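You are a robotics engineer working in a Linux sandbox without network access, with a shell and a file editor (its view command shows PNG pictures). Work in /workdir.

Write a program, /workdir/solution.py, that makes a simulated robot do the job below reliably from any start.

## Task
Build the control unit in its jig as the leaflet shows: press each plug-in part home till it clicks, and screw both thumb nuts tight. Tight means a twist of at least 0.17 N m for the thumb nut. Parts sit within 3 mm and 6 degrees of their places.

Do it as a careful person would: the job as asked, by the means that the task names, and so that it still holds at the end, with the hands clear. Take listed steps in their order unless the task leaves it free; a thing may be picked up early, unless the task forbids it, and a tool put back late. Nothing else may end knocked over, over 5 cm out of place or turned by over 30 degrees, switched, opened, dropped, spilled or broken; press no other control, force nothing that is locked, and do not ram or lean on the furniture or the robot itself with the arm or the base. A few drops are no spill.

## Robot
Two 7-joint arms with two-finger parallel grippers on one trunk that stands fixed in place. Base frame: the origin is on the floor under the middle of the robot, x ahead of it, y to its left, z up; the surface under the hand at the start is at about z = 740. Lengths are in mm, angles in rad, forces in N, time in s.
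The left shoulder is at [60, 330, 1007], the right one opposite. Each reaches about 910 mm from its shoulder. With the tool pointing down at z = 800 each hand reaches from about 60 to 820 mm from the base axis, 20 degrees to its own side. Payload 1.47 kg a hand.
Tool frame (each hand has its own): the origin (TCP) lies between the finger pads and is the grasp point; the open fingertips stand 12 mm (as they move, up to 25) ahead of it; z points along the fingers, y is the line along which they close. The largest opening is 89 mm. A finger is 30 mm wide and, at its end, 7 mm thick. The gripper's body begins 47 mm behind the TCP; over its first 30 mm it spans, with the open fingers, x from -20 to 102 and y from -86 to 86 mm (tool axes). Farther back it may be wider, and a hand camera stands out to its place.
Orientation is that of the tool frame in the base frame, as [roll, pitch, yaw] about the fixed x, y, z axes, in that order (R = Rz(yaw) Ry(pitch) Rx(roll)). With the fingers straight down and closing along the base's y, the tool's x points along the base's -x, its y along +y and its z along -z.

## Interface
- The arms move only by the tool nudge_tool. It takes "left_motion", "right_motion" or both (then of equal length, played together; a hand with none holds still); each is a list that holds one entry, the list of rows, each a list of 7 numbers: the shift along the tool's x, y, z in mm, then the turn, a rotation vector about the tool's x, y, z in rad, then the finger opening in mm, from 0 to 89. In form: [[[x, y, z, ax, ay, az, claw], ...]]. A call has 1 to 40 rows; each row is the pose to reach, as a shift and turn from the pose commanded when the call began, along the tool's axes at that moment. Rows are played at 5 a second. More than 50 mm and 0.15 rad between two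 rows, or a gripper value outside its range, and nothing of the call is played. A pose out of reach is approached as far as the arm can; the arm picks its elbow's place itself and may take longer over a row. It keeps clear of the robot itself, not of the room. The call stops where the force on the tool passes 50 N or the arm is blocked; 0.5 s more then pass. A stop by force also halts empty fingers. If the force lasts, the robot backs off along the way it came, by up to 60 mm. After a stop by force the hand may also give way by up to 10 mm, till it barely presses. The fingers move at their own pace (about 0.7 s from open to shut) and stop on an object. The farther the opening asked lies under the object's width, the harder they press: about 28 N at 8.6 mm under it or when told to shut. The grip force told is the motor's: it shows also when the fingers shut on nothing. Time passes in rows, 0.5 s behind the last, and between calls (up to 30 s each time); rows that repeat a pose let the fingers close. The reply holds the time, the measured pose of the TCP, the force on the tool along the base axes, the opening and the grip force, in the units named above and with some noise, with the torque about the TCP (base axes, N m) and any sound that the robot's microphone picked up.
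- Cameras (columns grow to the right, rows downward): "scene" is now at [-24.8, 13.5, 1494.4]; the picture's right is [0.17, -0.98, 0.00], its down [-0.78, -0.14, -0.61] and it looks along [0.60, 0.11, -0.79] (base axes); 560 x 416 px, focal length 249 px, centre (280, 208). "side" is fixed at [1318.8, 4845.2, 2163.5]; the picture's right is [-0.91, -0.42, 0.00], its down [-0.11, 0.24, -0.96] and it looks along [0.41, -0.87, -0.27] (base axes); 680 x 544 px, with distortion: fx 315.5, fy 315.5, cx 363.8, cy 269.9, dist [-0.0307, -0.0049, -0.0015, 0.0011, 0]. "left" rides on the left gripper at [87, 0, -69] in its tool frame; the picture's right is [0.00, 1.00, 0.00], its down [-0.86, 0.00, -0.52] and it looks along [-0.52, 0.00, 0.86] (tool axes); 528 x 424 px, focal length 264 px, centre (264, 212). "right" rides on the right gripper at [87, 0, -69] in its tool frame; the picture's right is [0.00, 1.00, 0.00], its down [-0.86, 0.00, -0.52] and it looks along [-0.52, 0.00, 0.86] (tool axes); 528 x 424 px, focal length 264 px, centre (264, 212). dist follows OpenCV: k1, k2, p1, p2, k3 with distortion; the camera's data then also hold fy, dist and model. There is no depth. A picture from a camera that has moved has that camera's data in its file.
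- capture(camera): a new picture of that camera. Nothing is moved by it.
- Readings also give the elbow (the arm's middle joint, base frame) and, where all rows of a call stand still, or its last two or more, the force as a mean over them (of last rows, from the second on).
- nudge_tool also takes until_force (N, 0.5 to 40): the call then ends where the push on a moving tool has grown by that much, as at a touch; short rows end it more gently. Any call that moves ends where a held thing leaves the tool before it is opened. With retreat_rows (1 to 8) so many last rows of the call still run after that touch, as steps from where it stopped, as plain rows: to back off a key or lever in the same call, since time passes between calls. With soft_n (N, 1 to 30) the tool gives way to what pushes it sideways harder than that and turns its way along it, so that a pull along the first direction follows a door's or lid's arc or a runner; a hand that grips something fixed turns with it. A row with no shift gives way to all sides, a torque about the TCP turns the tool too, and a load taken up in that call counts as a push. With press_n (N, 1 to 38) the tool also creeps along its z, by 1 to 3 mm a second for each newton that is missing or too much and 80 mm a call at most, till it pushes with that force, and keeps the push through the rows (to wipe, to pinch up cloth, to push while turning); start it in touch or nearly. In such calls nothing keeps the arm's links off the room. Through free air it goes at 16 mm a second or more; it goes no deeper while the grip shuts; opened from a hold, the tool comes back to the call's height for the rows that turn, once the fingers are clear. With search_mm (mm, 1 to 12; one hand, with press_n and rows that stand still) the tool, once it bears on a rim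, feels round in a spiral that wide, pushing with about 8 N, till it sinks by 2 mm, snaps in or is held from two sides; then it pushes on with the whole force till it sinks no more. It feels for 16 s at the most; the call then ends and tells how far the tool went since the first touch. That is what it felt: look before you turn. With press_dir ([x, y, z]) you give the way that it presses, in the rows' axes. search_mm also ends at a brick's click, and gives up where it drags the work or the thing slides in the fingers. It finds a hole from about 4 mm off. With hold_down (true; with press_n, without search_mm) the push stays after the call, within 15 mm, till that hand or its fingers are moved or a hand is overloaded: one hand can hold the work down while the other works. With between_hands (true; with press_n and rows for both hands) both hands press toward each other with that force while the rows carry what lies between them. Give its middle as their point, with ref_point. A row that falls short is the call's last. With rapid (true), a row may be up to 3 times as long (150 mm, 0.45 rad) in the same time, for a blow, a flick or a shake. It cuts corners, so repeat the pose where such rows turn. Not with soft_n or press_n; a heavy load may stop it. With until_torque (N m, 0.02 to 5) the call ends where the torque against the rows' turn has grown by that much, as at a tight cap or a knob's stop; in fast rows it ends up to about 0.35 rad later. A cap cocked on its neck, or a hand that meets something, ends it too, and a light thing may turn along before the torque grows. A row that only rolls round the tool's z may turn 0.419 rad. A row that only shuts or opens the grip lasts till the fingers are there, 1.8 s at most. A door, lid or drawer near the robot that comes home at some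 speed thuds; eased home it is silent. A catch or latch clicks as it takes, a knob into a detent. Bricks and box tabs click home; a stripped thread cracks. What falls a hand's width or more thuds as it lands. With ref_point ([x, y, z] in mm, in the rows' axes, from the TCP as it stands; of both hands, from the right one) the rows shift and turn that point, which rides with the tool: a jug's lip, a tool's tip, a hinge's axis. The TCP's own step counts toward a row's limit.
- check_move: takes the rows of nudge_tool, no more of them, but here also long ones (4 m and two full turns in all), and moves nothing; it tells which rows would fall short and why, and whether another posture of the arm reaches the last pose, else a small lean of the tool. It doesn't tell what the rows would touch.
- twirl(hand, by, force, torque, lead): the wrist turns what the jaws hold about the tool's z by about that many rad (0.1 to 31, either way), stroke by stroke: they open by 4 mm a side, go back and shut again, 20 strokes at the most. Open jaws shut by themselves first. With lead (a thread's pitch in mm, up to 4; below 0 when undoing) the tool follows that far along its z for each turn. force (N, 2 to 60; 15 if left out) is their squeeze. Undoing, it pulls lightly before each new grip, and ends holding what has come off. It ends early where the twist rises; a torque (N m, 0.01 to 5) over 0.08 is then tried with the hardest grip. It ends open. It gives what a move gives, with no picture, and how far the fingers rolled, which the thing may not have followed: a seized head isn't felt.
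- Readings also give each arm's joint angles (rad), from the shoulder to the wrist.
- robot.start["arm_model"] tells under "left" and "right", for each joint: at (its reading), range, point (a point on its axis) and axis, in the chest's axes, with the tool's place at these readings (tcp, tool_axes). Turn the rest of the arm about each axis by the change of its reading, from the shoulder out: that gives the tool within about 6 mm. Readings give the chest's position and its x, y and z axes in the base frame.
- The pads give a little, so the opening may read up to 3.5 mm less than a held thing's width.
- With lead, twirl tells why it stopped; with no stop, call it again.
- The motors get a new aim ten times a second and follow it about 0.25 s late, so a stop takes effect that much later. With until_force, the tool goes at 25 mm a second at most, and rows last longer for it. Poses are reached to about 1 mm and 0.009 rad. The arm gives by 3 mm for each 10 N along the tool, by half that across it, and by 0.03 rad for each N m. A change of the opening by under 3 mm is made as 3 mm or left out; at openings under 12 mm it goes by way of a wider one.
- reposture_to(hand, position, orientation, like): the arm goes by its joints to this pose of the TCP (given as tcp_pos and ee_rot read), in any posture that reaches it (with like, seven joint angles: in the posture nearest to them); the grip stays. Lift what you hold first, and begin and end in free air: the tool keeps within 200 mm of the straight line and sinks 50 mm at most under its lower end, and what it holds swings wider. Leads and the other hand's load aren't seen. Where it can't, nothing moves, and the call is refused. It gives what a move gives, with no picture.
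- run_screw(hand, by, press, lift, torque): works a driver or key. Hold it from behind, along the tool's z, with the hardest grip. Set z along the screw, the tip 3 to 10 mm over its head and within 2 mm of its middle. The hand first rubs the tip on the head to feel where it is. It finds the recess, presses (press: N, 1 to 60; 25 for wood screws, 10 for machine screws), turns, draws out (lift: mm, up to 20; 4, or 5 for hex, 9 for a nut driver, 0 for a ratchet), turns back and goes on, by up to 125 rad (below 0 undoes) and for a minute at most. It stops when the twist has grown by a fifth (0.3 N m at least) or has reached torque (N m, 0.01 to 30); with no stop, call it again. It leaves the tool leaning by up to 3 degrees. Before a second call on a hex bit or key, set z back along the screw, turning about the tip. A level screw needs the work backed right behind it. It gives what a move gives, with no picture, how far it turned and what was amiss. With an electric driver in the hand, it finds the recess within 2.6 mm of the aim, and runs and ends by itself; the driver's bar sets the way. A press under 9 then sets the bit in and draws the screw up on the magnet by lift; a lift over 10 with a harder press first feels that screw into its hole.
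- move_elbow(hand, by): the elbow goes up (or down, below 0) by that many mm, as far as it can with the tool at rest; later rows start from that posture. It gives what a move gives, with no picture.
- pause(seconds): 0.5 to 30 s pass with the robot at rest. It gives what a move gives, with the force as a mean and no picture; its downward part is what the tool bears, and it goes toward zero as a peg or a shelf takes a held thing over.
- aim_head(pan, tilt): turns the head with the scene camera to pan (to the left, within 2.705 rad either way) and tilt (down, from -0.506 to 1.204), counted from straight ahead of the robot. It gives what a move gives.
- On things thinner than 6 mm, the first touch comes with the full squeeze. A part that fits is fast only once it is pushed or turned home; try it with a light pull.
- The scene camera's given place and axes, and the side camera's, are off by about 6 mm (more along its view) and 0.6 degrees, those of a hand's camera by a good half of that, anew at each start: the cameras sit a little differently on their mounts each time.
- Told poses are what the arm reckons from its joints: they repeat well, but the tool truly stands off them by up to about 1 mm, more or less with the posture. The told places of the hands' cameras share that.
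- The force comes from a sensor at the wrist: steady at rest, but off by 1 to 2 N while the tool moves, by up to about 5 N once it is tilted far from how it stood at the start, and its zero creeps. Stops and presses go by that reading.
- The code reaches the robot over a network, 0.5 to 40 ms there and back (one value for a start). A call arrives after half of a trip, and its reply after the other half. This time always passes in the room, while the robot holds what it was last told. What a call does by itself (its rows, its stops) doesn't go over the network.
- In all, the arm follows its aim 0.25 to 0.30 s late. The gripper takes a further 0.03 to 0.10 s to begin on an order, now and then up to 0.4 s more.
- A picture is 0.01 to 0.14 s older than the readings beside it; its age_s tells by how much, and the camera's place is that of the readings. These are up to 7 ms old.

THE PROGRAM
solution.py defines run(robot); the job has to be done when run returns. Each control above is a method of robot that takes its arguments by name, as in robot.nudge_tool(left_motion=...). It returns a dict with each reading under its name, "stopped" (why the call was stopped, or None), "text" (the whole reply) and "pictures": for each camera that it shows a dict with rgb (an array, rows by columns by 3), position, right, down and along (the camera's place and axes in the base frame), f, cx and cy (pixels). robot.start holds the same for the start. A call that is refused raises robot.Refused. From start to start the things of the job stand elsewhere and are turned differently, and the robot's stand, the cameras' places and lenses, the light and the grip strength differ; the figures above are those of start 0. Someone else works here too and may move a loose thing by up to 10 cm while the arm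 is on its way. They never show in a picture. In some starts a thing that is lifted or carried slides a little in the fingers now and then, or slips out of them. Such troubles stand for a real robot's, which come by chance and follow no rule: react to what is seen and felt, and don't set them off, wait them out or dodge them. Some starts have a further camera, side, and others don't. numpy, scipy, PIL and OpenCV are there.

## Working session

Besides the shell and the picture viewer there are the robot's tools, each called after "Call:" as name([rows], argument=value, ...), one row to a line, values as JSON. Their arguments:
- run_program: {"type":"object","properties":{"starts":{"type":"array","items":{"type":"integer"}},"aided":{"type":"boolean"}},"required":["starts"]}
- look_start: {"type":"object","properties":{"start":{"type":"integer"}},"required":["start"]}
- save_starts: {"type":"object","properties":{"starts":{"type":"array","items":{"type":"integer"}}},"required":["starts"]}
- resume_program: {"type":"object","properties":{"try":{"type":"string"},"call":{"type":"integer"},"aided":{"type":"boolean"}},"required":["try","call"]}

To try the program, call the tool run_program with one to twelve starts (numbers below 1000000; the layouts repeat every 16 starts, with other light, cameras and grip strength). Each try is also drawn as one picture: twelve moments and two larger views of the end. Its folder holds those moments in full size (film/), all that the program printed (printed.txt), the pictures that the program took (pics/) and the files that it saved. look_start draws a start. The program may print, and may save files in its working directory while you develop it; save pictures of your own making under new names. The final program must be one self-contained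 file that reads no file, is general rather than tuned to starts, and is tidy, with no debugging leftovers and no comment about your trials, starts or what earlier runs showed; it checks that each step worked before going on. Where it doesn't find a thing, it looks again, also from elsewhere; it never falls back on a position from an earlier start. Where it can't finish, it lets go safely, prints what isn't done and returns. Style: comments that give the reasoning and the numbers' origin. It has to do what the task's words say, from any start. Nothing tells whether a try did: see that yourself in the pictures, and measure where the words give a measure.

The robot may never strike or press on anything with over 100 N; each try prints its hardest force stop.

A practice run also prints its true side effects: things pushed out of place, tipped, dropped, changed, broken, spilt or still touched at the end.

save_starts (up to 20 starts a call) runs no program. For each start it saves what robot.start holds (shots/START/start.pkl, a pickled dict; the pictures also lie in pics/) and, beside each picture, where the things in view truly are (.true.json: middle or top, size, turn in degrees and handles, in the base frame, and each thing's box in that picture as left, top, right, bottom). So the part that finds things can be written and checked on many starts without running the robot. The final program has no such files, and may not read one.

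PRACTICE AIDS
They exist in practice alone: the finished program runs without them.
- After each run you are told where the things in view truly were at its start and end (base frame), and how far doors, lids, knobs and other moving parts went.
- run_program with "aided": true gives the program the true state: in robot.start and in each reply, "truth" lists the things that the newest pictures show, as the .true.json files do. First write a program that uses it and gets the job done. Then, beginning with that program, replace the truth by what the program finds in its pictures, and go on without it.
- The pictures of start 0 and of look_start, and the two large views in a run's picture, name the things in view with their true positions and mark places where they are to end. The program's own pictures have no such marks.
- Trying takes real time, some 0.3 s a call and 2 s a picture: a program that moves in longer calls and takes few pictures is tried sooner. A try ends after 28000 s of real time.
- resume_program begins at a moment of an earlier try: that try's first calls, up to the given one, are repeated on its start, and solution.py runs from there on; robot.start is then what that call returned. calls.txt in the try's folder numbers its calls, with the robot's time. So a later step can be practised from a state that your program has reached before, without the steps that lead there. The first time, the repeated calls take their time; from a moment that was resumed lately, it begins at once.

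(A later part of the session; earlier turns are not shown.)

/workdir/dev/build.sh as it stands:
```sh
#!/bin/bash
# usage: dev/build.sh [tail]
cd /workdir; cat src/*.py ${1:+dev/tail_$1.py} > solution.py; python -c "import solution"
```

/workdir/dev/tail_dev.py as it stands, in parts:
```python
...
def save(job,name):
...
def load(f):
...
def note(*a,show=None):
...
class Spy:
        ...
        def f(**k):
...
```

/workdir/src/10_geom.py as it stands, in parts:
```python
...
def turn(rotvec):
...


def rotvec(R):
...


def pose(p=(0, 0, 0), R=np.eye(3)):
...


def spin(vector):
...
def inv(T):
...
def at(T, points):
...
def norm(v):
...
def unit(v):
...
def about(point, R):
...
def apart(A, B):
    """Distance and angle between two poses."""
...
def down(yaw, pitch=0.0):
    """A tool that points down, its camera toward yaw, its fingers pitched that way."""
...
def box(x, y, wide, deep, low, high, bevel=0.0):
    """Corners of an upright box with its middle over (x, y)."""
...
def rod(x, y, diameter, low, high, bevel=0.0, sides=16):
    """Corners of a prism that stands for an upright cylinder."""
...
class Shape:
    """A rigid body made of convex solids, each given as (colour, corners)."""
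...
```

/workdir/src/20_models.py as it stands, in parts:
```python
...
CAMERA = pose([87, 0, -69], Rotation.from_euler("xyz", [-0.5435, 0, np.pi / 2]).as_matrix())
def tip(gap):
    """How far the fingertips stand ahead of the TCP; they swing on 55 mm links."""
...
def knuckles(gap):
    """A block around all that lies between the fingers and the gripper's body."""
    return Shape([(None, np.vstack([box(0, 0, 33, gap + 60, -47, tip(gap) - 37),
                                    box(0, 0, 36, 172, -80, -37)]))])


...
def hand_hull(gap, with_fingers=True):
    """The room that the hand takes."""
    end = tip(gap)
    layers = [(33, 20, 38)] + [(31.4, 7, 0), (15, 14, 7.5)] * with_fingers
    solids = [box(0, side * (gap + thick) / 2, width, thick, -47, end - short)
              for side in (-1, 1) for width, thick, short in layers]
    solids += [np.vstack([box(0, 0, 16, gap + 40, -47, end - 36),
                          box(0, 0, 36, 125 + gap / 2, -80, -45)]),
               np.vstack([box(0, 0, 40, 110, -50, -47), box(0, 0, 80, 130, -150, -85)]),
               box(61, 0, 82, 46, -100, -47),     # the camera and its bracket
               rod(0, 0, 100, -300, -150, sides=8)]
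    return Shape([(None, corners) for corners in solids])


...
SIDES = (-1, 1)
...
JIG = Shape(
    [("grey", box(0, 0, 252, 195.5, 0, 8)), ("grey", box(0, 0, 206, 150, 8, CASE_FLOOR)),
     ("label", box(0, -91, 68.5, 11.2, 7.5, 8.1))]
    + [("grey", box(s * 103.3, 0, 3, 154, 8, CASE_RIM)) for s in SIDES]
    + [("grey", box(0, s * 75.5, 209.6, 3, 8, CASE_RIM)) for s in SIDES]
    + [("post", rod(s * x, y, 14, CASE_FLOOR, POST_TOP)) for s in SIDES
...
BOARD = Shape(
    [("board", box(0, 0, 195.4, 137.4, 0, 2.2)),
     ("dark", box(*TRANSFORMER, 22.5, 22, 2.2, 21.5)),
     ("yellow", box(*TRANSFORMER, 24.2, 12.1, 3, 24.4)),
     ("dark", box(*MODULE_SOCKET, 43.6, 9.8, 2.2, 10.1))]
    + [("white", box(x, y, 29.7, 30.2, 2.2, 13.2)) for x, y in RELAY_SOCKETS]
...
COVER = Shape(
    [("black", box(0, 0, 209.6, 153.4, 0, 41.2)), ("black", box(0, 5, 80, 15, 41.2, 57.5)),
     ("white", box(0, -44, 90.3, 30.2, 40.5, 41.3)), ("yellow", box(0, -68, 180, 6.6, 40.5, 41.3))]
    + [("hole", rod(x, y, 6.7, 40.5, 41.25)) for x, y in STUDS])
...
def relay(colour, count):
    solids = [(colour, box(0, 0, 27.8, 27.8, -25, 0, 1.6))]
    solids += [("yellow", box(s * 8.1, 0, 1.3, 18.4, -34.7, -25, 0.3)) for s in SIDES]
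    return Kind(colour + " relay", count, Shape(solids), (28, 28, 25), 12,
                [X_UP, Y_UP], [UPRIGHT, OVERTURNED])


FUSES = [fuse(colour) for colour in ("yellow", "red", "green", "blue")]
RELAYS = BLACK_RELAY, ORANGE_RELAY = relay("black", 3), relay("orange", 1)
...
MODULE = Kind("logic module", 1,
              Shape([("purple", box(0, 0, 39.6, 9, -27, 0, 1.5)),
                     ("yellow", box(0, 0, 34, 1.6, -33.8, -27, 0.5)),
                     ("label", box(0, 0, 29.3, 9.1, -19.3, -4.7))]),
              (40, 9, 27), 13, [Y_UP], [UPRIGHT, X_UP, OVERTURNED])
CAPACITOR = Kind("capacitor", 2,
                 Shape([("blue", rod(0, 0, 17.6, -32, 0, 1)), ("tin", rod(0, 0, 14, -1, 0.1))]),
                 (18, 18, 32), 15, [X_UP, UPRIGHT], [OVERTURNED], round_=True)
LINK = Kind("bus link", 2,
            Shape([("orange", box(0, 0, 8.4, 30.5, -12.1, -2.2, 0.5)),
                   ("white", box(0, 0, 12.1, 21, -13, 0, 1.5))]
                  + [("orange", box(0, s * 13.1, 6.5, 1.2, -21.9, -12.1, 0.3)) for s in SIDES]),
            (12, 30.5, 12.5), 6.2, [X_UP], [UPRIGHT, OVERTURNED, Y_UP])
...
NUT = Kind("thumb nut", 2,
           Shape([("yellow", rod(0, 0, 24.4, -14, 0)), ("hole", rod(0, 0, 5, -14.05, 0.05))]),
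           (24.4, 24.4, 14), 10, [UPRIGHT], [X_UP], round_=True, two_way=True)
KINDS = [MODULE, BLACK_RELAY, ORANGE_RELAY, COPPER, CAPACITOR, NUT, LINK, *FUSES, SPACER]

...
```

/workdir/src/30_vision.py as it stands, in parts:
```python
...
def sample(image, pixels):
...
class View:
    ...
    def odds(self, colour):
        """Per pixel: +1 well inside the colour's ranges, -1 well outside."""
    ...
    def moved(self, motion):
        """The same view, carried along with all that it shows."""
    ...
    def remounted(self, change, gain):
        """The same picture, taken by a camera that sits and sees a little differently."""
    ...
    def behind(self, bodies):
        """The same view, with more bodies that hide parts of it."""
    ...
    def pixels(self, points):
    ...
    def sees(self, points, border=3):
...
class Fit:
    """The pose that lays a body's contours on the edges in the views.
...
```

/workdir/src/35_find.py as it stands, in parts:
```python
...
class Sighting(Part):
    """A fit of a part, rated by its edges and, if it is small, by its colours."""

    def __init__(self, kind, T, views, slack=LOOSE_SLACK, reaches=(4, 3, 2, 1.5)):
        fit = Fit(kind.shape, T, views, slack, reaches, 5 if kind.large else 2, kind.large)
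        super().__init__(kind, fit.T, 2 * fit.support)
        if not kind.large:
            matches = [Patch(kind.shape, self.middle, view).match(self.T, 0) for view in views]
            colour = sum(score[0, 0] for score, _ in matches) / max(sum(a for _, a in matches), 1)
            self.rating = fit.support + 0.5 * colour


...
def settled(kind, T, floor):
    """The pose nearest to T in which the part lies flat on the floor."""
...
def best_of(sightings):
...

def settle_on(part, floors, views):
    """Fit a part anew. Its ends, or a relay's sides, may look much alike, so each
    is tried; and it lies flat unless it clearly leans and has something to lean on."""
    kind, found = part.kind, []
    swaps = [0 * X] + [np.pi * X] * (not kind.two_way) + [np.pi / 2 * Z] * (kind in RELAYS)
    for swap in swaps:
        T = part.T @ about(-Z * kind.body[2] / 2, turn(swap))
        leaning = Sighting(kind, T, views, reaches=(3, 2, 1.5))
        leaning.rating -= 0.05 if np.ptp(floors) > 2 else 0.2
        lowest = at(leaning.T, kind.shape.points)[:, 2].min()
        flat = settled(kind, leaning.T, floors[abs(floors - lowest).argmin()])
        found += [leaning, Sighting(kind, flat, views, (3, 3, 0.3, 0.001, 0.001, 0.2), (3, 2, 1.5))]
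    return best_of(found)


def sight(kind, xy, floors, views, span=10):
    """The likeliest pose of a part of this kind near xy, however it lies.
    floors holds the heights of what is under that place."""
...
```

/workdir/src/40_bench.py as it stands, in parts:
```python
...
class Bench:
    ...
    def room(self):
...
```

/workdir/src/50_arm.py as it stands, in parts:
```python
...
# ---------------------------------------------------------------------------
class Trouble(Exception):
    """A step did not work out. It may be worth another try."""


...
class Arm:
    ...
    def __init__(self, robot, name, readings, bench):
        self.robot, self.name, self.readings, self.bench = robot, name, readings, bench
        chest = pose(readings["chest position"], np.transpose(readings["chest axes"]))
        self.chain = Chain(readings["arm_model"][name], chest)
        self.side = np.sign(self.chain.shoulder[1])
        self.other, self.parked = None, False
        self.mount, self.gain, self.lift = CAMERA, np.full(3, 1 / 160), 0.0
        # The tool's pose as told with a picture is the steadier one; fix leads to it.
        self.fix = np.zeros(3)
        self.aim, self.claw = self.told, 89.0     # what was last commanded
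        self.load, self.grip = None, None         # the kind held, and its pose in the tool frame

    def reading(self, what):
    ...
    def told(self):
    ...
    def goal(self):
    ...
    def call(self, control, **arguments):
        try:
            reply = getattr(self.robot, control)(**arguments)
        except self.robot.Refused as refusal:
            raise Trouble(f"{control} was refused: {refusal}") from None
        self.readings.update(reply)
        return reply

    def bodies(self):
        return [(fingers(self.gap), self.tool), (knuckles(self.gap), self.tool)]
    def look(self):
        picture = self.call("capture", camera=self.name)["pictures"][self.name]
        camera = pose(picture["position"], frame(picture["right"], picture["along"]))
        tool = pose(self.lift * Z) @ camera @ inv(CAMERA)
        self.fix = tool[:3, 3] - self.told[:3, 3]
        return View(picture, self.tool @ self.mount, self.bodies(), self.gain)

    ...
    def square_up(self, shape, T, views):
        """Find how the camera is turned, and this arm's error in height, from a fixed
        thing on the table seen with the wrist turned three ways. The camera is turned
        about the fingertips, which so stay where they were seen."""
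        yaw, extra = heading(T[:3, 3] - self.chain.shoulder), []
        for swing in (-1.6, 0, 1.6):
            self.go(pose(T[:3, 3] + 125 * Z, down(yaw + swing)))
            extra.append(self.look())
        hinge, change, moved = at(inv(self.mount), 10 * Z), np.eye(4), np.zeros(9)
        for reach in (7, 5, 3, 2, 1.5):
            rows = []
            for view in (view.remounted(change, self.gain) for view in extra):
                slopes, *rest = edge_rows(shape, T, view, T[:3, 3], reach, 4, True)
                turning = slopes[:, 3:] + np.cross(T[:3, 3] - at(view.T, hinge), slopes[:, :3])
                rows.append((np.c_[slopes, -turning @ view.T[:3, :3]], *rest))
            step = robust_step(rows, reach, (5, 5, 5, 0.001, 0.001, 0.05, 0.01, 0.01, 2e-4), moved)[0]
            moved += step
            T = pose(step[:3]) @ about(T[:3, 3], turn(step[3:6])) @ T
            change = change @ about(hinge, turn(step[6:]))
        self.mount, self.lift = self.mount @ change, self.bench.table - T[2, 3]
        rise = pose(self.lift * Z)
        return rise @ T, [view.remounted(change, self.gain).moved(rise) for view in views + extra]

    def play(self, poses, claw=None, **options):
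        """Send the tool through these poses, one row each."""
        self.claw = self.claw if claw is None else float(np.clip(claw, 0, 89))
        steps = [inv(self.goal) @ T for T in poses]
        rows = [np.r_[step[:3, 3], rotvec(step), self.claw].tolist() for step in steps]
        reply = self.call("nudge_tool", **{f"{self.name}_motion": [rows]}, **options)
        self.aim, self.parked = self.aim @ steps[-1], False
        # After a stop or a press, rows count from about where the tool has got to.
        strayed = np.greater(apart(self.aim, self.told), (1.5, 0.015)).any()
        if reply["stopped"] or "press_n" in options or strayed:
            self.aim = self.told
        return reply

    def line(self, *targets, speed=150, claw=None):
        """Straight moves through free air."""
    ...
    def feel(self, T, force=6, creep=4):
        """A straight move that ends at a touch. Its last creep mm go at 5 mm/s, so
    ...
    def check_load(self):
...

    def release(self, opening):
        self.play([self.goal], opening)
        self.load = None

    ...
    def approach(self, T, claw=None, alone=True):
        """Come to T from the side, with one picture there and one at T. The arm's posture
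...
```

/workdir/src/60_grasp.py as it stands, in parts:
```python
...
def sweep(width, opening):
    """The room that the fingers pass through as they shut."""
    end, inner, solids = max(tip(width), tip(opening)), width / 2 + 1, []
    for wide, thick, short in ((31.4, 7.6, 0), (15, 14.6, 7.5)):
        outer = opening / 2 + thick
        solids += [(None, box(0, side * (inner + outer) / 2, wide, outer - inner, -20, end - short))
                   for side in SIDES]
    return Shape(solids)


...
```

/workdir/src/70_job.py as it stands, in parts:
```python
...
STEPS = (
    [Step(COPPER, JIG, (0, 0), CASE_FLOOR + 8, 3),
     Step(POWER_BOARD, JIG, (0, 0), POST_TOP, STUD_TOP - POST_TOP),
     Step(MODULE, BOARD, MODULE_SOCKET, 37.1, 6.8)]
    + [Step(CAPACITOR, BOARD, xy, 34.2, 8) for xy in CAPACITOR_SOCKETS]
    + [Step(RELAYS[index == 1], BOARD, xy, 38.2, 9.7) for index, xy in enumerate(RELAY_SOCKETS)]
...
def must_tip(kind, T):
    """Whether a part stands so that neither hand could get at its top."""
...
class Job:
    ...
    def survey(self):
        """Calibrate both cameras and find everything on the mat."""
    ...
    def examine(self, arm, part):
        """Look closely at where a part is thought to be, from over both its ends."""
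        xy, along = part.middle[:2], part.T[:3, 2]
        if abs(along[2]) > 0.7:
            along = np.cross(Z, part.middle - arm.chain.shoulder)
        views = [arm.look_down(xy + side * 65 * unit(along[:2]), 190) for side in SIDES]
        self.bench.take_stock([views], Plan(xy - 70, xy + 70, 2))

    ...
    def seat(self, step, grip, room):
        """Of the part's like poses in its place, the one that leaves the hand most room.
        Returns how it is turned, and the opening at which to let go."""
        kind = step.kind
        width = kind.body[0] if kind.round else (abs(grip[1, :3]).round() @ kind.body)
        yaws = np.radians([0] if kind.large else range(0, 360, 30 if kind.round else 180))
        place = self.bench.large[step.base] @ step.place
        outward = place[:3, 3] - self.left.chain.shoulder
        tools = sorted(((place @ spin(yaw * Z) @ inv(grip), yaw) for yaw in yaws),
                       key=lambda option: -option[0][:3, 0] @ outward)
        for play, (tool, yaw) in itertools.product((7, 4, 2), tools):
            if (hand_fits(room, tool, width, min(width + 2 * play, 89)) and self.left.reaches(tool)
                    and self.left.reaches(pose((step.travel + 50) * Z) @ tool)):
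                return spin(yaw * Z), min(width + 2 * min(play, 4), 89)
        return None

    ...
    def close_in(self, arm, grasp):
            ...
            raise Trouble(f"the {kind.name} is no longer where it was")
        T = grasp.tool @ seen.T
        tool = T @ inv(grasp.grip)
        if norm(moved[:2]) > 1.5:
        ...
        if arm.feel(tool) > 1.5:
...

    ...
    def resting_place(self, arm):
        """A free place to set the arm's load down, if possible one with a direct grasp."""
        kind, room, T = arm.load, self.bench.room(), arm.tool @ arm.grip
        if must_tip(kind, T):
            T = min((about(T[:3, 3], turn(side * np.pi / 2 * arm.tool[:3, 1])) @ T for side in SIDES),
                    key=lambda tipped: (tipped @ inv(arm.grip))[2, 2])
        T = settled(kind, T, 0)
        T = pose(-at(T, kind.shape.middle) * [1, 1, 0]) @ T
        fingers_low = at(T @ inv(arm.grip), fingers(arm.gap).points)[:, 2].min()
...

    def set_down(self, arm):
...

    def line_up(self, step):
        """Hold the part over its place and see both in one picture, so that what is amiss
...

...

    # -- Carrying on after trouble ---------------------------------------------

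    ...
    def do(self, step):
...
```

View /workdir/v/a.png

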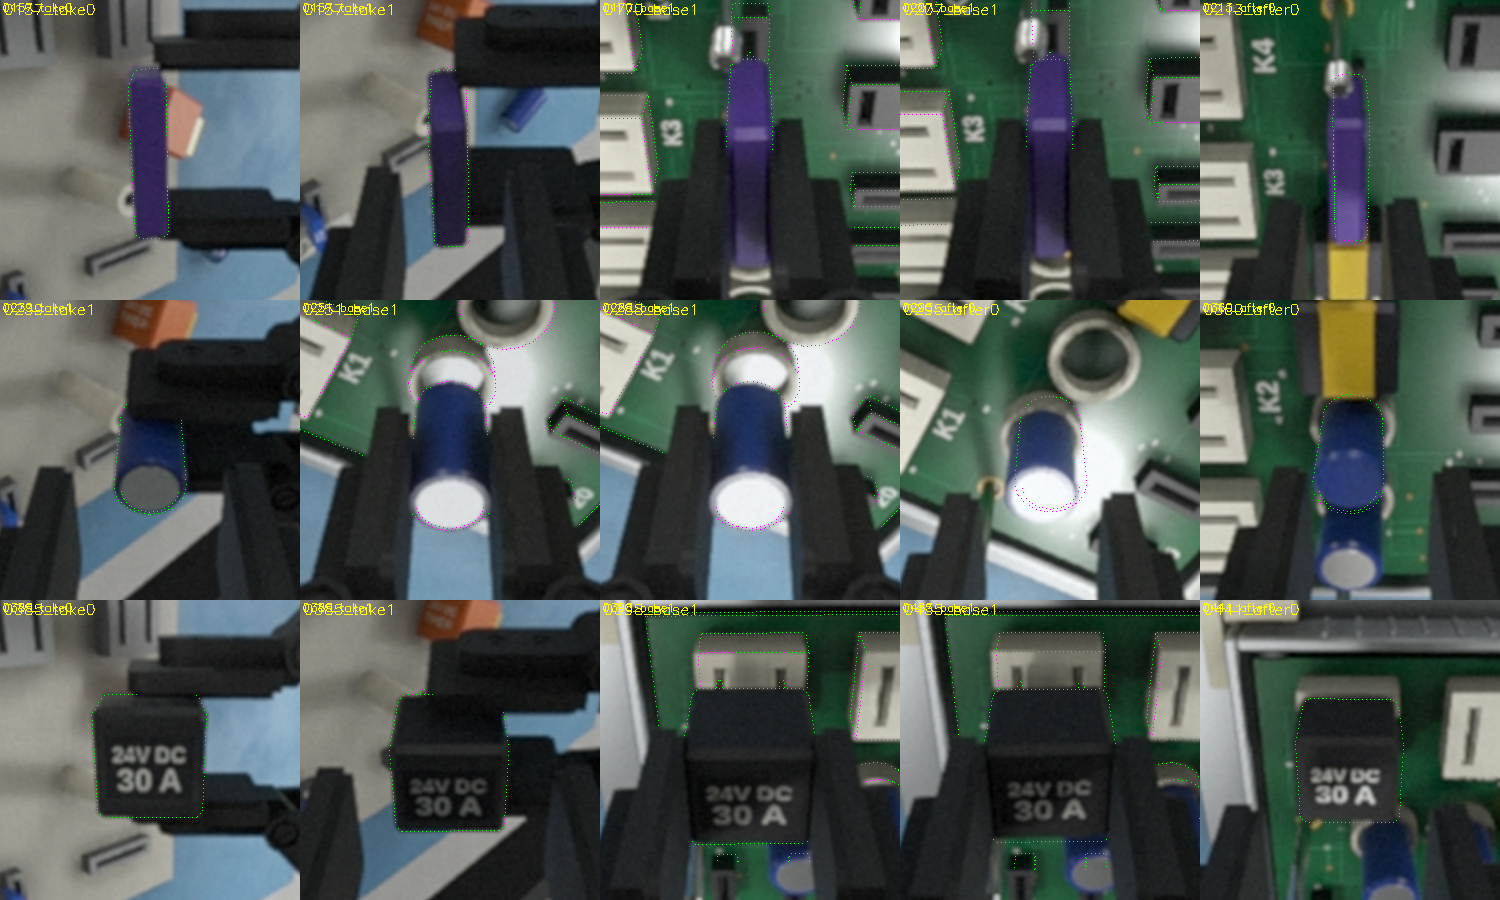

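```bash
cd /workdir
grep -v '^\[\|^ \|probe\|orange' runs/012_start46/log.txt | cut -c1-150; grep '^12[5-7] ' runs/012_start46/replies.txt | cut -c1-260; python - <<'E'
p='/workdir/src/20_models.py'; s=open(p).read()
s=s.replace("(15, 14, 7.5)]","(15, 14, 9)]").replace("(28, 28, 25), 12,","(28, 28, 25), 10,")
s=s.replace('''    return Shape([(None, np.vstack([box(0, 0, 33, gap + 60, -47, tip(gap) - 37),
                                    box(0, 0, 36, 172, -80, -37)]))])''','''    return Shape([(None, box(0, 0, 36, 172, -80, -42))]
                 + [(None, np.vstack([box(0, side * (gap / 2 + 15), 33, 30, -47, tip(gap) - 37),
                                      box(0, side * 47, 36, 78, -80, -37)])) for side in (-1, 1)])''').replace("A block around all","Blocks around all")
s=s.replace("KINDS = [MODULE","PLUGS = [MODULE, *RELAYS, *FUSES, LINK]           # these latch; a capacitor just stands in its ring\nKINDS = [MODULE")
open(p,'w').write(s)
p='/workdir/src/60_grasp.py'; s=open(p).read()
s=s.replace("(15, 14.6, 7.5)","(15, 14.6, 9)")
open(p,'w').write(s)

p='/workdir/src/35_find.py'; s=open(p).read()
s=s.replace('''def settle_on(''','''def reversed_ends(kind, T):
    return T @ about(-Z * kind.body[2] / 2, turn(np.pi * X))


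def disc_on_top(T, views):
    """Whether a capacitor at pose T has its silver disc at the top, its blue end at the
    bottom. Blue counts double, because a gleam can make the blue end look silvery."""
    votes = 0.0
    for view, (sign, z) in itertools.product(views, ((1, 0), (-1, -CAPACITOR.height))):
        points = at(T, rod(0, 0, 7, z, z))
        facing = sign * unit(view.T[:3, 3] - points[0]) @ T[:3, 2]
        blue = np.mean(sample(view.odds("blue"), view.pixels(points)) * view.sees(points))
        votes -= sign * max(facing - 0.1, 0) * max(blue, 2 * blue)
    return votes >= 0


def settle_on(''')
s=s.replace('''(3, 2, 1.5))]
    return best_of(found)
''','''(3, 2, 1.5))]
    best = best_of(found)
    if kind is CAPACITOR and not disc_on_top(best.T, views):
        best.T = reversed_ends(kind, best.T)
    return best
''')
open(p,'w').write(s)

p='/workdir/src/50_arm.py'; s=open(p).read()
s=s.replace("self.mount, self.gain, self.lift = CAMERA, np.full(3, 1 / 160), 0.0","self.mount, self.gain = CAMERA, np.full(3, 1 / 160)")
s=s.replace('''        tool = pose(self.lift * Z) @ camera @ inv(CAMERA)
        self.fix = tool[:3, 3] - self.told[:3, 3]''','''        self.fix = (camera @ inv(CAMERA) - self.told)[:3, 3]''')
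s=s.replace('''        self.mount, self.lift = self.mount @ change, self.bench.table - T[2, 3]
        rise = pose(self.lift * Z)
        return rise @ T, [view.remounted(change, self.gain).moved(rise) for view in views + extra]''','''        self.mount, T[2, 3] = self.mount @ change, self.bench.table
        return T, [view.remounted(change, self.gain) for view in views + extra]''')
s=s.replace('''        """Find how the camera is turned, and this arm's error in height, from a fixed
        thing on the table seen with the wrist turned three ways. The camera is turned
        about the fingertips, which so stay where they were seen."""''','''        """Find how the camera is turned, from a fixed thing seen with the wrist turned
        three ways. It is turned about the fingertips, which so stay where they were seen."""''')
a=s.index("        # After a stop or a press, rows count"); b=s.index("        return reply\n\n    def line")
s=s[:a]+'''        # After a stop, rows count from where the tool has got to. After a press they
        # count from beyond that, by as much as the arm gives.
        strayed = np.greater(apart(self.aim, self.told), (1.5, 0.015)).any()
        if reply["stopped"] or strayed:
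            force = self.reading("contact_force") @ self.told[:3, :3]
            self.aim = self.told @ pose(-force * GIVE * (norm(force) > 4 and not reply["stopped"]))
'''+s[b:]
s=s.replace('''class Trouble(Exception)''','''GIVE = np.array([0.15, 0.15, 0.3])                # mm for each N, along the tool's axes


class Trouble(Exception)''')
s=s.replace('''    def release(self''','''    def regard(self, views):
        """See how the load lies in the fingers now. One camera can't tell a slide along
        its line of sight, so a slide is taken to go mostly along the fingers, as weight
        and pushes do."""
        kind = self.load
        views = [view.moved(self.mount @ inv(view.T)) for view in views]
        slack = (2, 0.3, 2, 0.02, 0.05, 0.02) if kind.large else (0.3, 0.03, 1, 0.001, 0.03, 0.001)
        found = []
        for slide in (0, 3, -3, 6, -6, 9):
            found.append(Sighting(kind, pose(slide * Z) @ self.grip, views, slack,
                                  (9, 6, 4, 2, 1.5)[0 if kind.large else 2:], creases=True))
            found[-1].rating -= 0.003 * abs(slide)
        held = best_of(found)
        note("held", kind.name, np.array([f.rating for f in found]) * 10, at(held.T, kind.top) - at(self.grip, kind.top), rotvec(held.T @ inv(self.grip)))
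        self.grip = held.T

    def press(self, force, **options):
        """Push straight down for a moment, then ease off. Returns whether it clicked."""
        reply = self.play([self.goal] * 8, press_n=force, press_dir=(-self.goal[2, :3]).tolist(), **options)
        note("press", force, options, self.reading("contact_force"), reply.get("heard"), reply["stopped"])
        if norm(self.reading("contact_force")) > 4:
            self.play([self.tool] * 2)
        return reply

    def release(self''')
s=s.replace('''        self.readings.update(reply)
''','''        self.readings.update(reply)
        self.clicks += any(sound in str(reply.get("heard")) for sound in ("snap", "click"))
''').replace("self.other, self.parked = None, False","self.other, self.parked, self.clicks = None, False, 0").replace(" Returns whether it clicked.","")
open(p,'w').write(s)

p='/workdir/src/35_find.py'; s=open(p).read()
s=s.replace('''reaches=(4, 3, 2, 1.5)):
        fit = Fit(kind.shape, T, views, slack, reaches, 5 if kind.large else 2, kind.large)''','''reaches=(4, 3, 2, 1.5), creases=False):
        fit = Fit(kind.shape, T, views, slack, reaches, 5 if kind.large else 2, creases or kind.large)''')
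open(p,'w').write(s)

p='/workdir/src/70_job.py'; s=open(p).read()
s=s.replace("side * 65 * unit(along","side * 75 * unit(along")
s=s.replace('''        T = grasp.tool @ seen.T
''','''        if kind is CAPACITOR and giver and not disc_on_top(seen.T, views):
            giver.grip = reversed_ends(kind, giver.grip)
            raise Trouble("the capacitor is the wrong way round")
        T = grasp.tool @ seen.T
''')
s=s.replace('''        kind, room, T = arm.load, self.bench.room(), arm.tool @ arm.grip
        if must_tip(kind, T):
            T = min((about(T[:3, 3], turn(side * np.pi / 2 * arm.tool[:3, 1])) @ T for side in SIDES),
                    key=lambda tipped: (tipped @ inv(arm.grip))[2, 2])
        T = settled(kind, T, 0)
''','''        kind, room, tool = arm.load, self.bench.room(), arm.tool
        if abs(arm.grip[2, :3]).max() > 0.98:     # held square: the hand can point straight down
            tool = pose(R=down(0))
        if must_tip(kind, tool @ arm.grip):
            tool = min((tool @ spin(side * np.pi / 2 * Y) for side in SIDES), key=lambda T: T[2, 2])
        T = settled(kind, tool @ arm.grip, 0)
''')
s=s.replace("return spin(yaw * Z), min(width + 2 * min(play, 4), 89)","return spin(yaw * Z), np.clip(width + 2 * min(play, 3), 13, 89)")
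a=s.index("    def line_up("); b=s.index("    # -- Carrying on")
s=s[:a]+'''    def refit(self, shape, views, reaches=(6, 4, 2, 1.5)):
        """The pose of the jig, or of the board, which has some play on the studs."""
        arm, bench = self.left, self.bench
        hiding = bench.fitted + [(other, bench.large[other]) for other in (BOARD, COVER)
                                 if other is not shape and other in bench.large]
        views = [view.behind(hiding + ([(arm.load.shape, view.T @ inv(arm.mount) @ arm.grip)]
                                       if arm.load else [])) for view in views]
        slack = (0.3, 0.3, 0.3, 1e-4, 1e-4, 1e-3) if shape is JIG else (1, 1, 0.3, 3e-4, 3e-4, 0.02)
        fit = Fit(shape, bench.large[shape], views, slack, reaches, 4, True)
        note("refit", fit.support, (fit.T - bench.large[shape])[:3, 3], rotvec(fit.T @ inv(bench.large[shape])))
        if fit.support > 0.15:
            bench.large[shape] = fit.T
        return bench.large[shape]

    def line_up(self, step):
        """Hold the part over its place and see both together, so that what is amiss with
        the arm's own pose drops out. Returns the part's pose on its base, and the opening."""
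        arm, bench = self.left, self.bench
        seat = self.seat(step, arm.grip @ pose(-2 * Z), bench.room())
        if not seat:
            self.set_down(arm)
            raise Trouble("it can't be fitted as it is held")
        place = step.place @ seat[0]
        views = arm.approach(pose((step.travel + 12) * Z) @ bench.large[step.base] @ place @ inv(arm.grip))
        arm.check_load()
        arm.regard(views)
        self.refit(step.base, views)
        note("base", show=(views[1:], [(step.kind.shape, arm.tool @ arm.grip), (step.base, bench.large[step.base])]))
        return place, seat[1]

    def fit(self, step):
        arm, kind, bench = self.left, step.kind, self.bench
        place, opening = self.line_up(step)
        tool, clicks = bench.large[step.base] @ place @ inv(arm.grip), arm.clicks
        arm.line(pose((step.travel + 4) * Z) @ tool, speed=40)
        if not arm.feel(pose((step.travel - 4) * Z) @ tool, 5, 8) and step.travel > 4:
            arm.feel(pose(-1 * Z) @ tool, 8)
        note("lowered", arm.tool[:3, 3] - tool[:3, 3])
        if kind in PLUGS:
            for options in ({}, {"search_mm": 4}):
                if arm.clicks == clicks:
                    arm.press(38, **options)
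                    note("pressed", arm.tool[:3, 3] - tool[:3, 3])
            if arm.clicks == clicks:
                raise Trouble("it didn't click")
        elif kind is NUT:
            for _ in range(4):
                reply = arm.call("twirl", hand="left", by=31, force=20, torque=0.25, lead=1)
                arm.aim = arm.told
                note("twirled", arm.tool[:3, 3] - tool[:3, 3], reply["text"][-400:])
                if reply["stopped"]:
                    break
        elif arm.tool[2, 3] - tool[2, 3] > 2:
            arm.press(12, search_mm=4)
            note("searched", arm.tool[:3, 3] - tool[:3, 3])
            if arm.tool[2, 3] - tool[2, 3] > 2.5:
                raise Trouble("it doesn't go down into its place")
        arm.release(opening)
        arm.line(pose(25 * Z) @ arm.goal, pose(25 * Z) @ arm.goal, speed=70)
        views = [arm.look()]
        home = bench.large[step.base] @ place
        if kind.large:
            bench.large[kind.shape] = home
        else:
            bench.fitted.append((kind.shape, home))
        home = self.refit(step.base, views) @ place
        seen = Sighting(kind, home, views, (2, 2, 0.02, 1e-4, 1e-4, 0.05), (7, 4, 2, 1.5), True)
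        note("after", seen.rating, (seen.T - home)[:3, 3], show=(views, [(kind.shape, home)]))

'''+s[b:]
open(p,'w').write(s)
E
cat > dev/s_all.py <<'E'
if not job.bench.large:
    job.survey(); save(job,'survey')
def fit(job,step,old=Job.fit):
    save(job,f'held{job.done}'); old(job,step)
Job.fit=fit
while job.done<cfg['until']:
    job.do(STEPS[job.done]); job.done+=1; save(job,f'done{job.done}')
E
echo '{"script":"s_all.py","until":20}' > dev/cfg.json; dev/build.sh dev
```

```text
logic module: the right hand didn't get the logic module
logic module: the right hand didn't get the logic module
Traceback (most recent call last):
real 887.8883969783783
125 t=187.8 nudge_tool left 8 {'until_force': 5} p=[511.8, 296.1, 843.0] F=[-0.2, -0.3, -1.2] M=[0.08, -0.01, 0.0] gap=23.9 {}
126 t=189.0 nudge_tool left 14 {'until_force': 5} p=[512.7, 296.3, 838.7] F=[-1.6, 0.5, 2.7] M=[0.44, -0.02, 0.09] gap=23.9 {'stopped': "stopped in row 3 (left hand): the force on the tool changed by as much as was asked; the commanded pose now lies on the row
127 t=194.6 nudge_tool left 5 {'press_n': 10, 'search_mm': 4, 'press_dir': [-1.0842021724855044e-19, 0.0015926529164868282, 0.9999987317275395]} p=[511.5, 298.0, 791.8] F=[-1.6, -0.5, 2.4] M=[0.42, 0.02, 0.13] gap=23.9 {'stopped': 'stopped in row 5 (left hand)
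```

Call:
run_program(starts=[34,46,36,39], aided=true)

```text
start 34: the program ran to its end; ended at 591 s after 329 calls; force stops 0; side effects: cu holder is still touched; picture: runs/013_start34/film.png
truly, at the start (base frame, mm): copper block middle [677.0, 54.0, 744.0], turned 7.0 degrees; power board middle [457.0, 603.0, 752.0], turned -120.0 degrees; unit cover middle [759.0, 534.0, 769.0], turned 111.0 degrees; white spacer middle [461.0, -155.0, 767.0], turned 106.0 degrees; white spacer middle [620.0, 175.0, 761.0], turned -100.0 degrees; black relay middle [663.0, 244.0, 754.0], turned 102.0 degrees; orange relay middle [482.0, -205.0, 760.0], turned -114.0 degrees; black relay middle [577.0, -112.0, 760.0], turned 118.0 degrees; black relay middle [793.0, -129.0, 754.0], turned -56.0 degrees; yellow fuse middle [391.0, 51.0, 742.0], turned 102.0 degrees; red fuse middle [326.0, -104.0, 742.0], turned 80.0 degrees; green fuse middle [710.0, -43.0, 742.0], turned -153.0 degrees; blue fuse middle [412.0, -109.0, 757.0], turned -90.0 degrees; bus link middle [368.0, 118.0, 746.0], turned -80.0 degrees; bus link middle [353.0, 170.0, 746.0], turned -106.0 degrees; logic module middle [595.0, 35.0, 749.0], turned -92.0 degrees
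truly, at the end (base frame, mm): copper block middle [510.0, 200.0, 756.0], turned 90.0 degrees; power board middle [480.0, 187.0, 802.0], turned -68.0 degrees; unit cover middle [759.0, 534.0, 769.0], turned 111.0 degrees; white spacer middle [459.0, -159.0, 767.0], turned 105.0 degrees; white spacer middle [620.0, 175.0, 761.0], turned -100.0 degrees; black relay middle [663.0, 244.0, 754.0], turned 102.0 degrees; orange relay middle [479.0, -209.0, 760.0], turned -132.0 degrees; black relay middle [575.0, -117.0, 760.0], turned 126.0 degrees; red fuse middle [326.0, -104.0, 742.0], turned 80.0 degrees; blue fuse middle [411.0, -102.0, 748.0], turned -124.0 degrees; bus link middle [368.0, 118.0, 746.0], turned -80.0 degrees; bus link middle [353.0, 170.0, 746.0], turned -106.0 degrees; logic module middle [498.0, 144.0, 799.0], turned 112.0 degrees; blue capacitor middle [457.0, -96.0, 755.0], turned -25.0 degrees; thumb nut middle [436.0, 36.0, 748.0], turned 125.0 degrees; unit parts holder middle [499.0, -105.0, 748.0], turned -91.0 degrees
ict(job=job,cfg=cfg))
    ~~~~^^^^^^^^^^^^^^^^^^^^^^^^^^^^^^^^^^^^^^^^^^^^^^^^^^^^^^^^^^^^^^^^^^^^^^^^^^^^
  File "<string>", line 7, in <module>
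  File "solution.py", line 1782, in do
    raise Trouble(f"the {step.kind.name} couldn't be fitted")
<run_path>.Trouble: the capacitor couldn't be fitted
done 3

start 46: the program ran to its end; ended at 643 s after 441 calls; force stops 0; side effects: none; picture: runs/013_start46/film.png
truly, at the start (base frame, mm): copper block middle [514.0, -179.0, 744.0], turned -3.0 degrees; power board middle [460.0, 576.0, 752.0], turned -17.0 degrees; unit cover middle [735.0, 604.0, 769.0], turned -136.0 degrees; white spacer middle [684.0, 154.0, 761.0], turned 149.0 degrees; white spacer middle [670.0, 65.0, 761.0], turned 166.0 degrees; black relay middle [475.0, 20.0, 760.0], turned 69.0 degrees; orange relay middle [384.0, 88.0, 760.0], turned 165.0 degrees; black relay middle [655.0, 334.0, 754.0], turned 104.0 degrees; black relay middle [703.0, -107.0, 754.0], turned 104.0 degrees; yellow fuse middle [628.0, -91.0, 745.0], turned 0.0 degrees; red fuse middle [655.0, 262.0, 742.0], turned -80.0 degrees; green fuse middle [642.0, 216.0, 742.0], turned 162.0 degrees; blue fuse middle [363.0, 146.0, 742.0], turned -57.0 degrees; bus link middle [575.0, 0.0, 752.0], turned -179.0 degrees; bus link middle [594.0, -206.0, 746.0], turned -44.0 degrees; logic module middle [432.0, -39.0, 750.0], turned -160.0 degrees
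truly, at the end (base frame, mm): power board middle [511.0, 300.0, 772.0], turned -90.0 degrees; unit cover middle [735.0, 604.0, 769.0], turned -136.0 degrees; white spacer middle [684.0, 154.0, 761.0], turned 149.0 degrees; white spacer middle [670.0, 65.0, 761.0], turned 166.0 degrees; black relay middle [560.0, 369.0, 780.0], turned -90.0 degrees; orange relay middle [560.0, 323.0, 781.0], turned -90.0 degrees; black relay middle [655.0, 334.0, 754.0], turned 104.0 degrees; black relay middle [376.0, -233.0, 754.0], turned 17.0 degrees; red fuse middle [655.0, 262.0, 742.0], turned -80.0 degrees; green fuse middle [642.0, 216.0, 742.0], turned 162.0 degrees; blue fuse middle [363.0, 146.0, 742.0], turned -57.0 degrees; bus link middle [575.0, 0.0, 752.0], turned 143.0 degrees; bus link middle [594.0, -206.0, 746.0], turned -44.0 degrees; logic module middle [513.0, 253.0, 780.0], turned 90.0 degrees; blue capacitor middle [514.0, 355.0, 780.0], turned -104.0 degrees; thumb nut middle [480.0, 153.0, 747.0], turned 12.0 degrees
t(job=job,cfg=cfg))
    ~~~~^^^^^^^^^^^^^^^^^^^^^^^^^^^^^^^^^^^^^^^^^^^^^^^^^^^^^^^^^^^^^^^^^^^^^^^^^^^^
  File "<string>", line 7, in <module>
  File "solution.py", line 1782, in do
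    raise Trouble(f"the {step.kind.name} couldn't be fitted")
<run_path>.Trouble: the black relay couldn't be fitted
done 7

start 36: the program ran to its end; ended at 246 s after 155 calls; force stops 0; side effects: none; picture: runs/013_start36/film.png
truly, at the start (base frame, mm): copper block middle [641.0, -270.0, 750.0], turned -81.0 degrees; power board middle [481.0, 448.0, 752.0], turned -85.0 degrees; unit cover middle [695.0, 517.0, 769.0], turned 168.0 degrees; white spacer middle [498.0, -352.0, 761.0], turned -52.0 degrees; white spacer middle [397.0, 163.0, 761.0], turned 82.0 degrees; black relay middle [412.0, -163.0, 757.0], turned 180.0 degrees; orange relay middle [749.0, -146.0, 754.0], turned -4.0 degrees; black relay middle [396.0, 70.0, 754.0], turned -103.0 degrees; black relay middle [552.0, -272.0, 760.0], turned -75.0 degrees; yellow fuse middle [424.0, 2.0, 742.0], turned 46.0 degrees; red fuse middle [406.0, 268.0, 742.0], turned -79.0 degrees; green fuse middle [646.0, -344.0, 742.0], turned 16.0 degrees; blue fuse middle [398.0, -288.0, 742.0], turned 157.0 degrees; bus link middle [537.0, -84.0, 752.0], turned -114.0 degrees; bus link middle [731.0, 95.0, 746.0], turned -39.0 degrees; logic module middle [741.0, -223.0, 744.0], turned 53.0 degrees
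truly, at the end (base frame, mm): copper block middle [426.0, 118.0, 744.0], turned -155.0 degrees; power board middle [481.0, 448.0, 752.0], turned -85.0 degrees; unit cover middle [695.0, 517.0, 769.0], turned 168.0 degrees; white spacer middle [498.0, -352.0, 761.0], turned -52.0 degrees; white spacer middle [397.0, 163.0, 761.0], turned 82.0 degrees; black relay middle [412.0, -163.0, 757.0], turned 180.0 degrees; orange relay middle [749.0, -146.0, 754.0], turned -4.0 degrees; black relay middle [396.0, 70.0, 754.0], turned -103.0 degrees; black relay middle [552.0, -272.0, 760.0], turned -76.0 degrees; yellow fuse middle [424.0, 2.0, 742.0], turned 46.0 degrees; red fuse middle [406.0, 268.0, 742.0], turned -79.0 degrees; blue fuse middle [398.0, -288.0, 742.0], turned 157.0 degrees; bus link middle [537.0, -84.0, 752.0], turned -117.0 degrees; bus link middle [731.0, 95.0, 746.0], turned -39.0 degrees; logic module middle [741.0, -223.0, 744.0], turned 53.0 degrees; blue capacitor middle [683.0, -103.0, 752.0], turned 116.0 degrees
(job=job,cfg=cfg))
    ~~~~^^^^^^^^^^^^^^^^^^^^^^^^^^^^^^^^^^^^^^^^^^^^^^^^^^^^^^^^^^^^^^^^^^^^^^^^^^^^
  File "<string>", line 7, in <module>
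  File "solution.py", line 1782, in do
    raise Trouble(f"the {step.kind.name} couldn't be fitted")
<run_path>.Trouble: the copper block couldn't be fitted
done 0

start 39: the program ran to its end; ended at 602 s after 326 calls; force stops 1, the hardest at 50 N; side effects: cu case is still touched; cu cap1 is still touched; picture: runs/013_start39/film.png
truly, at the start (base frame, mm): copper block middle [668.0, -248.0, 750.0], turned -55.0 degrees; power board middle [458.0, 490.0, 752.0], turned -96.0 degrees; unit cover middle [661.0, 482.0, 769.0], turned 180.0 degrees; white spacer middle [652.0, -195.0, 767.0], turned 140.0 degrees; white spacer middle [589.0, -144.0, 767.0], turned -104.0 degrees; black relay middle [385.0, -155.0, 754.0], turned 44.0 degrees; orange relay middle [538.0, -231.0, 760.0], turned -94.0 degrees; black relay middle [704.0, 52.0, 754.0], turned 164.0 degrees; black relay middle [726.0, -231.0, 754.0], turned 98.0 degrees; yellow fuse middle [490.0, -42.0, 748.0], turned 19.0 degrees; red fuse middle [410.0, 45.0, 742.0], turned 25.0 degrees; green fuse middle [398.0, -207.0, 742.0], turned 117.0 degrees; blue fuse middle [408.0, -40.0, 742.0], turned -137.0 degrees; bus link middle [521.0, -357.0, 746.0], turned 71.0 degrees; bus link middle [464.0, -237.0, 757.0], turned 116.0 degrees; logic module middle [642.0, -133.0, 750.0], turned -53.0 degrees
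truly, at the end (base frame, mm): power board middle [559.0, 151.0, 772.0], turned -90.0 degrees; unit cover middle [661.0, 482.0, 769.0], turned 180.0 degrees; white spacer middle [652.0, -195.0, 767.0], turned 140.0 degrees; white spacer middle [589.0, -144.0, 767.0], turned -104.0 degrees; black relay middle [385.0, -155.0, 754.0], turned 44.0 degrees; orange relay middle [538.0, -231.0, 760.0], turned -124.0 degrees; black relay middle [704.0, 52.0, 754.0], turned 164.0 degrees; black relay middle [753.0, -305.0, 754.0], turned 111.0 degrees; green fuse middle [398.0, -207.0, 742.0], turned 117.0 degrees; bus link middle [521.0, -357.0, 746.0], turned 71.0 degrees; bus link middle [464.0, -237.0, 757.0], turned 116.0 degrees; logic module middle [561.0, 105.0, 780.0], turned 90.0 degrees; blue capacitor middle [585.0, 5.0, 749.0], turned 137.0 degrees; thumb nut middle [510.0, -174.0, 753.0], turned 74.0 degrees; blue capacitor middle [559.0, 210.0, 783.0], turned -133.0 degrees; thumb nut middle [785.0, -344.0, 747.0], turned 20.0 degrees
ict(job=job,cfg=cfg))
    ~~~~^^^^^^^^^^^^^^^^^^^^^^^^^^^^^^^^^^^^^^^^^^^^^^^^^^^^^^^^^^^^^^^^^^^^^^^^^^^^
  File "<string>", line 7, in <module>
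  File "solution.py", line 1782, in do
    raise Trouble(f"the {step.kind.name} couldn't be fitted")
<run_path>.Trouble: the capacitor couldn't be fitted
done 3
```

```bash
cd /workdir/runs; cat > ../dev/lg <<'E'
#!/bin/bash
# usage: dev/lg RUN from to  : log lines between calls
awk -v a=${2:-0} -v b=${3:-99999} '/^\[[0-9]+\]/{n=substr($1,2)+0} n>=a&&n<=b' /workdir/runs/$1/log.txt | grep -v '^ \|Traceback\| grip ' | sed 's/  */ /g; s/\[ /[/g; s/ \]/]/g; s/-0\. /0 /g; s/ 0\. / 0 /g' | cut -c1-${W:-130}
E
cat > ../dev/rp <<'E'
#!/bin/bash
awk -v a=$2 -v b=$3 '$1>=a&&$1<=b' /workdir/runs/$1/replies.txt | grep -v capture | sed "s/nudge_tool //; s/ M=\[[^]]*\]//; s/, 'press_dir': \[[^]]*\]//; s/'stopped': .stopped in //; s/ (\(left\|right\) hand)//; s/the force on the tool changed.*asked;.*got./TOUCH/; s/{} //; s/ {}//; s/'until_force'/uf/; s/, /,/g" | cut -c1-${W:-150}
E
chmod +x ../dev/lg ../dev/rp; ../dev/lg 013_start34 120 230; echo; ../dev/lg 013_start36 | head -14;  echo; ../dev/lg 013_start39 215 326 | head -24; echo; ../dev/lg 013_start46 130 | grep -v refit
```

```text
[128] take logic module right cost 9.18 rating 0.71 moved [0.7 -1.1 -1.5] [0. -0.001 -0.006]
logic module: the right hand didn't get the logic module
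[140] take logic module right cost 3.99 rating 0.76 moved [0.5 -0.3 -0.9] [0. 0 -0.002]
[152] take logic module left cost 0 rating 0.72 moved [-2.1 0 -0.] [0 0 -0.008]
[165] held logic module [5.7 4.5 5.4 3.8 3.2 3.5] [0.2 0 -0.2] [0. -0.01 -0.]
[165] refit 0.32 [-0.2 0 0.3] [0 0 -0.002]
[165] base
[168] lowered [0 -0.2 4.1]
[169] press 38 {} [-13.1 8. 37.5] snap None
[170] pressed [1.8 -0.1 -1.9]
[173] refit 0.34 [1.1 -1.8 -0.] [0. 0 0.002]
[173] after 0.63 [-0.1 2. 0.]
[187] take capacitor right cost 4.19 rating 0.85 moved [0. -0.3 -0.5] [0. 0 0.005]
[199] take capacitor left cost 0 rating 0.42 moved [-1.1 1. -0.9] [0. 0 0.]
[211] held capacitor [6.1 4.3 6.1 1.7 0.8 0.6] [0.4 0 -0.3] [0 -0.013 -0.]
[211] refit 0.26 [-0.4 1.2 -0.1] [0 0 -0.003]
[211] base
[213] lowered [0.3 0.3 6.3]
[214] press 12 {'search_mm': 4} [1.5 -0.9 12.4] None None
[215] searched [0.6 -1. 2.9]
capacitor: it doesn't go down into its place
[220] held capacitor [6.1 3.2 5.9 1.4 1.1 0.3] [0 0 -0.6] [0. -0.006 0.]
[220] refit 0.28 [-1.3 0.6 0.2] [0 0 0.]
[220] base
[222] lowered [0.3 0 6.]
[223] press 12 {'search_mm': 4} [-4.1 -8.4 11.8] None None
[224] searched [-0.9 3.3 2.5]
capacitor: it doesn't go down into its place
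[229] held capacitor [3.5 3.2 3.4 2.2 2.9 1.2] [-0.4 0 0.5] [0 0.029 0.]
[229] refit 0.19 [0.5 1. -0.2] [0 0 -0.004]
[229] base

[71] take copper block right cost 1.54 rating 0.9 moved [-1. 0.2 0.1] [0 0 0.011]
[74] set down copper block [424. 120. 748.]
[92] take copper block left cost 2.39 rating 0.07 moved [-1. -0.2 -0.3] [0. 0 0.012]
copper block: the copper block is no longer where it was
[101] take copper block left cost 2.39 rating 0.09 moved [-1.2 -0.2 0.3] [0. 0 0.005]
copper block: the copper block is no longer where it was
[110] take copper block left cost 2.39 rating 0.06 moved [-1. -0.4 -0.3] [0 0 0.012]
copper block: the copper block is no longer where it was
[119] take copper block left cost 2.39 rating -0.1 moved [-0.9 0 3.1] [0 0 0.012]
copper block: the copper block is no longer where it was
[128] take copper block left cost 2.39 rating -0.08 moved [-1.3 0.1 2.7] [0 0 0.007]
copper block: the copper block is no longer where it was
[137] take copper block left cost 2.39 rating -0.08 moved [-1.2 -0.2 3.] [0 0 0.009]
copper block: the copper block is no longer where it was

[227] held capacitor [6.9 5.8 6.7 3.3 0.8 1.2] [-0.1 0 0.1] [0 0.003 -0.]
[227] refit 0.34 [-0.2 0.1 0.6] [0 0 0.004]
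[227] base
[230] lowered [0.5 -0.2 4.9]
[231] press 12 {'search_mm': 4} [5.4 -5.9 6.6] None None
[232] searched [-2.2 0.4 3.8]
capacitor: it doesn't go down into its place
[237] held capacitor [6.6 4.4 6.2 1.6 1.6 1.4] [-1.5 0 -0.4] [0. 0.096 -0.]
[237] refit 0.35 [-1.4 1. -0.2] [0 0 0.006]
[237] base
[239] lowered [0.5 -0.3 6.4]
[240] press 12 {'search_mm': 4} [7.2 -2.6 5.7] None None
[241] searched [0.1 -3.1 3.7]
capacitor: it doesn't go down into its place
[246] held capacitor [5.1 3.2 5.7 2.3 1.6 0.8] [1.1 0 -1.4] [0. -0.068 -0.]
[246] refit 0.35 [0.1 -1.5 0.1] [0 0 -0.]
[246] base
[248] lowered [-0.3 -0.3 5.9]
[249] press 12 {'search_mm': 4} [3.4 -6.6 8.9] None None
[250] searched [-0.2 0.6 4.2]
capacitor: it doesn't go down into its place
[251] set down capacitor [424. 328. 772.]
[263] take capacitor left cost 1.75 rating 0.8 moved [0.6 -0.8 -2.1] [0 0 0.]
[270] held capacitor [6.9 6.6 6.6 2. 1.1 0.8] [-0.2 0 0.1] [0 0.003 -0.]

[131] set down logic module [442.1 -65.6 750.5]
[149] take logic module right cost 3.95 rating 0.84 moved [0.2 -0.2 -0.7] [0 0 0.004]
[161] take logic module left cost 0 rating 0.92 moved [-0.6 0.3 -1.3] [0 0 -0.004]
[173] held logic module [5.7 5.5 4.1 3. 3.2 2.9] [0.036 -0.004 -0.002] [0 -0.001 -0.]
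[173] base
[175] lowered [0.2 -0.3 5.2]
[176] press 38 {} [-15.8 2.6 38.6] snap None
[177] pressed [1.1 -0.2 -0.6]
[180] after 0.65 [0.1 1.1 0.]
[190] take capacitor left cost 1.11 rating 0.9 moved [-0.2 0.5 -0.5] [0 0 0.017]
[193] set down capacitor [442.7 -23.2 754.8]
[213] take capacitor right cost 4.18 rating 0.78 moved [0. -0.8 -0.4] [0. 0 -0.003]
[225] take capacitor left cost 0 rating 0.48 moved [-1. 1.4 -0.6] [0. 0 -0.]
[239] held capacitor [7.7 7.6 7.7 3.5 0.9 1.3] [0.3 0 0.1] [0 -0.004 -0.]
[239] base
[242] lowered [0.6 -0.3 4.2]
[243] press 12 {'search_mm': 4} [6.6 -3.3 6.9] None None
[244] searched [-1.3 -0.8 1.5]
[247] after 0.51 [0.1 -0.1 0.]
[260] take capacitor left cost 0.95 rating 0.83 moved [-0.9 1. -1.5] [0 0 -0.]
[263] set down capacitor [443. -63.1 754.8]
[281] take capacitor right cost 4.08 rating 0.77 moved [-0.4 0.5 -0.1] [0. 0 -0.001]
[293] take capacitor left cost 0 rating 0.46 moved [-1. 0.9 -0.1] [0 0 0.]
[306] held capacitor [6.3 6.1 2. 2.9 0.8 0.8] [0 0 0.4] [0 0.003 0.]
[306] base
[309] lowered [0.1 -0.2 3.8]
[310] press 12 {'search_mm': 4} [-0.2 -0.1 1.3] snap stopped in row 8 (left hand): it sank and bears again, or is held from two si
[310] searched [2.6 3.1 0.1]
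[313] after 0.53 [0.9 2.5 0.]
[325] take black relay right cost 3.77 rating 0.8 moved [-0.1 0.2 -0.3] [0. 0 0.001]
[337] take black relay left cost 0 rating 0.93 moved [-0.5 0.4 -1.4] [0. 0 0.004]
[349] held black relay [7.1 6.9 5.7 4.7 4.8 4.2] [0.034 0 -0.097] [0. 0.001 -0.]
[349] base
[352] lowered [0.5 0 7.7]
[353] press 38 {} [-14.9 -1.9 34.1] snap None
[354] pressed [2. 0.2 -3.9]
[357] after 0.65 [0.9 1.1 -0.]
[371] take orange relay right cost 3.68 rating 0.59 moved [-1. 0.8 -0.2] [0 0 0.002]
[383] take orange relay left cost 0 rating 0.89 moved [-1.4 0.5 -0.1] [0. 0 -0.002]
[395] held orange relay [8.3 8. 8.2 5.1 3. 4.2] [0.2 0 -0.3] [0 -0.005 0.]
[395] base
[398] lowered [0.5 0 8.1]
[399] press 38 {} [-14. 0 34.8] snap None
[400] pressed [2. 0 -2.7]
[403] after 0.72 [0.3 0.5 0.]
[417] take black relay right cost 3.62 rating 0.85 moved [-0.3 0.6 -0.4] [0. 0 -0.004]
black relay: reposture_to was refused: it found no way there; nothing moved
[422] set down black relay [359.4 -237.1 753.9]
black relay: the right camera can't get over [305. -255.]
black relay: the right camera can't get over [305. -255.]
black relay: the right camera can't get over [305. -255.]
black relay: the right camera can't get over [305. -255.]
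black relay: the right camera can't get over [305. -255.]
black relay: the right camera can't get over [305. -255.]
black relay: the right camera can't get over [305. -255.]
<run_path>.Trouble: the black relay couldn't be fitted
real 748.3678884506226
```

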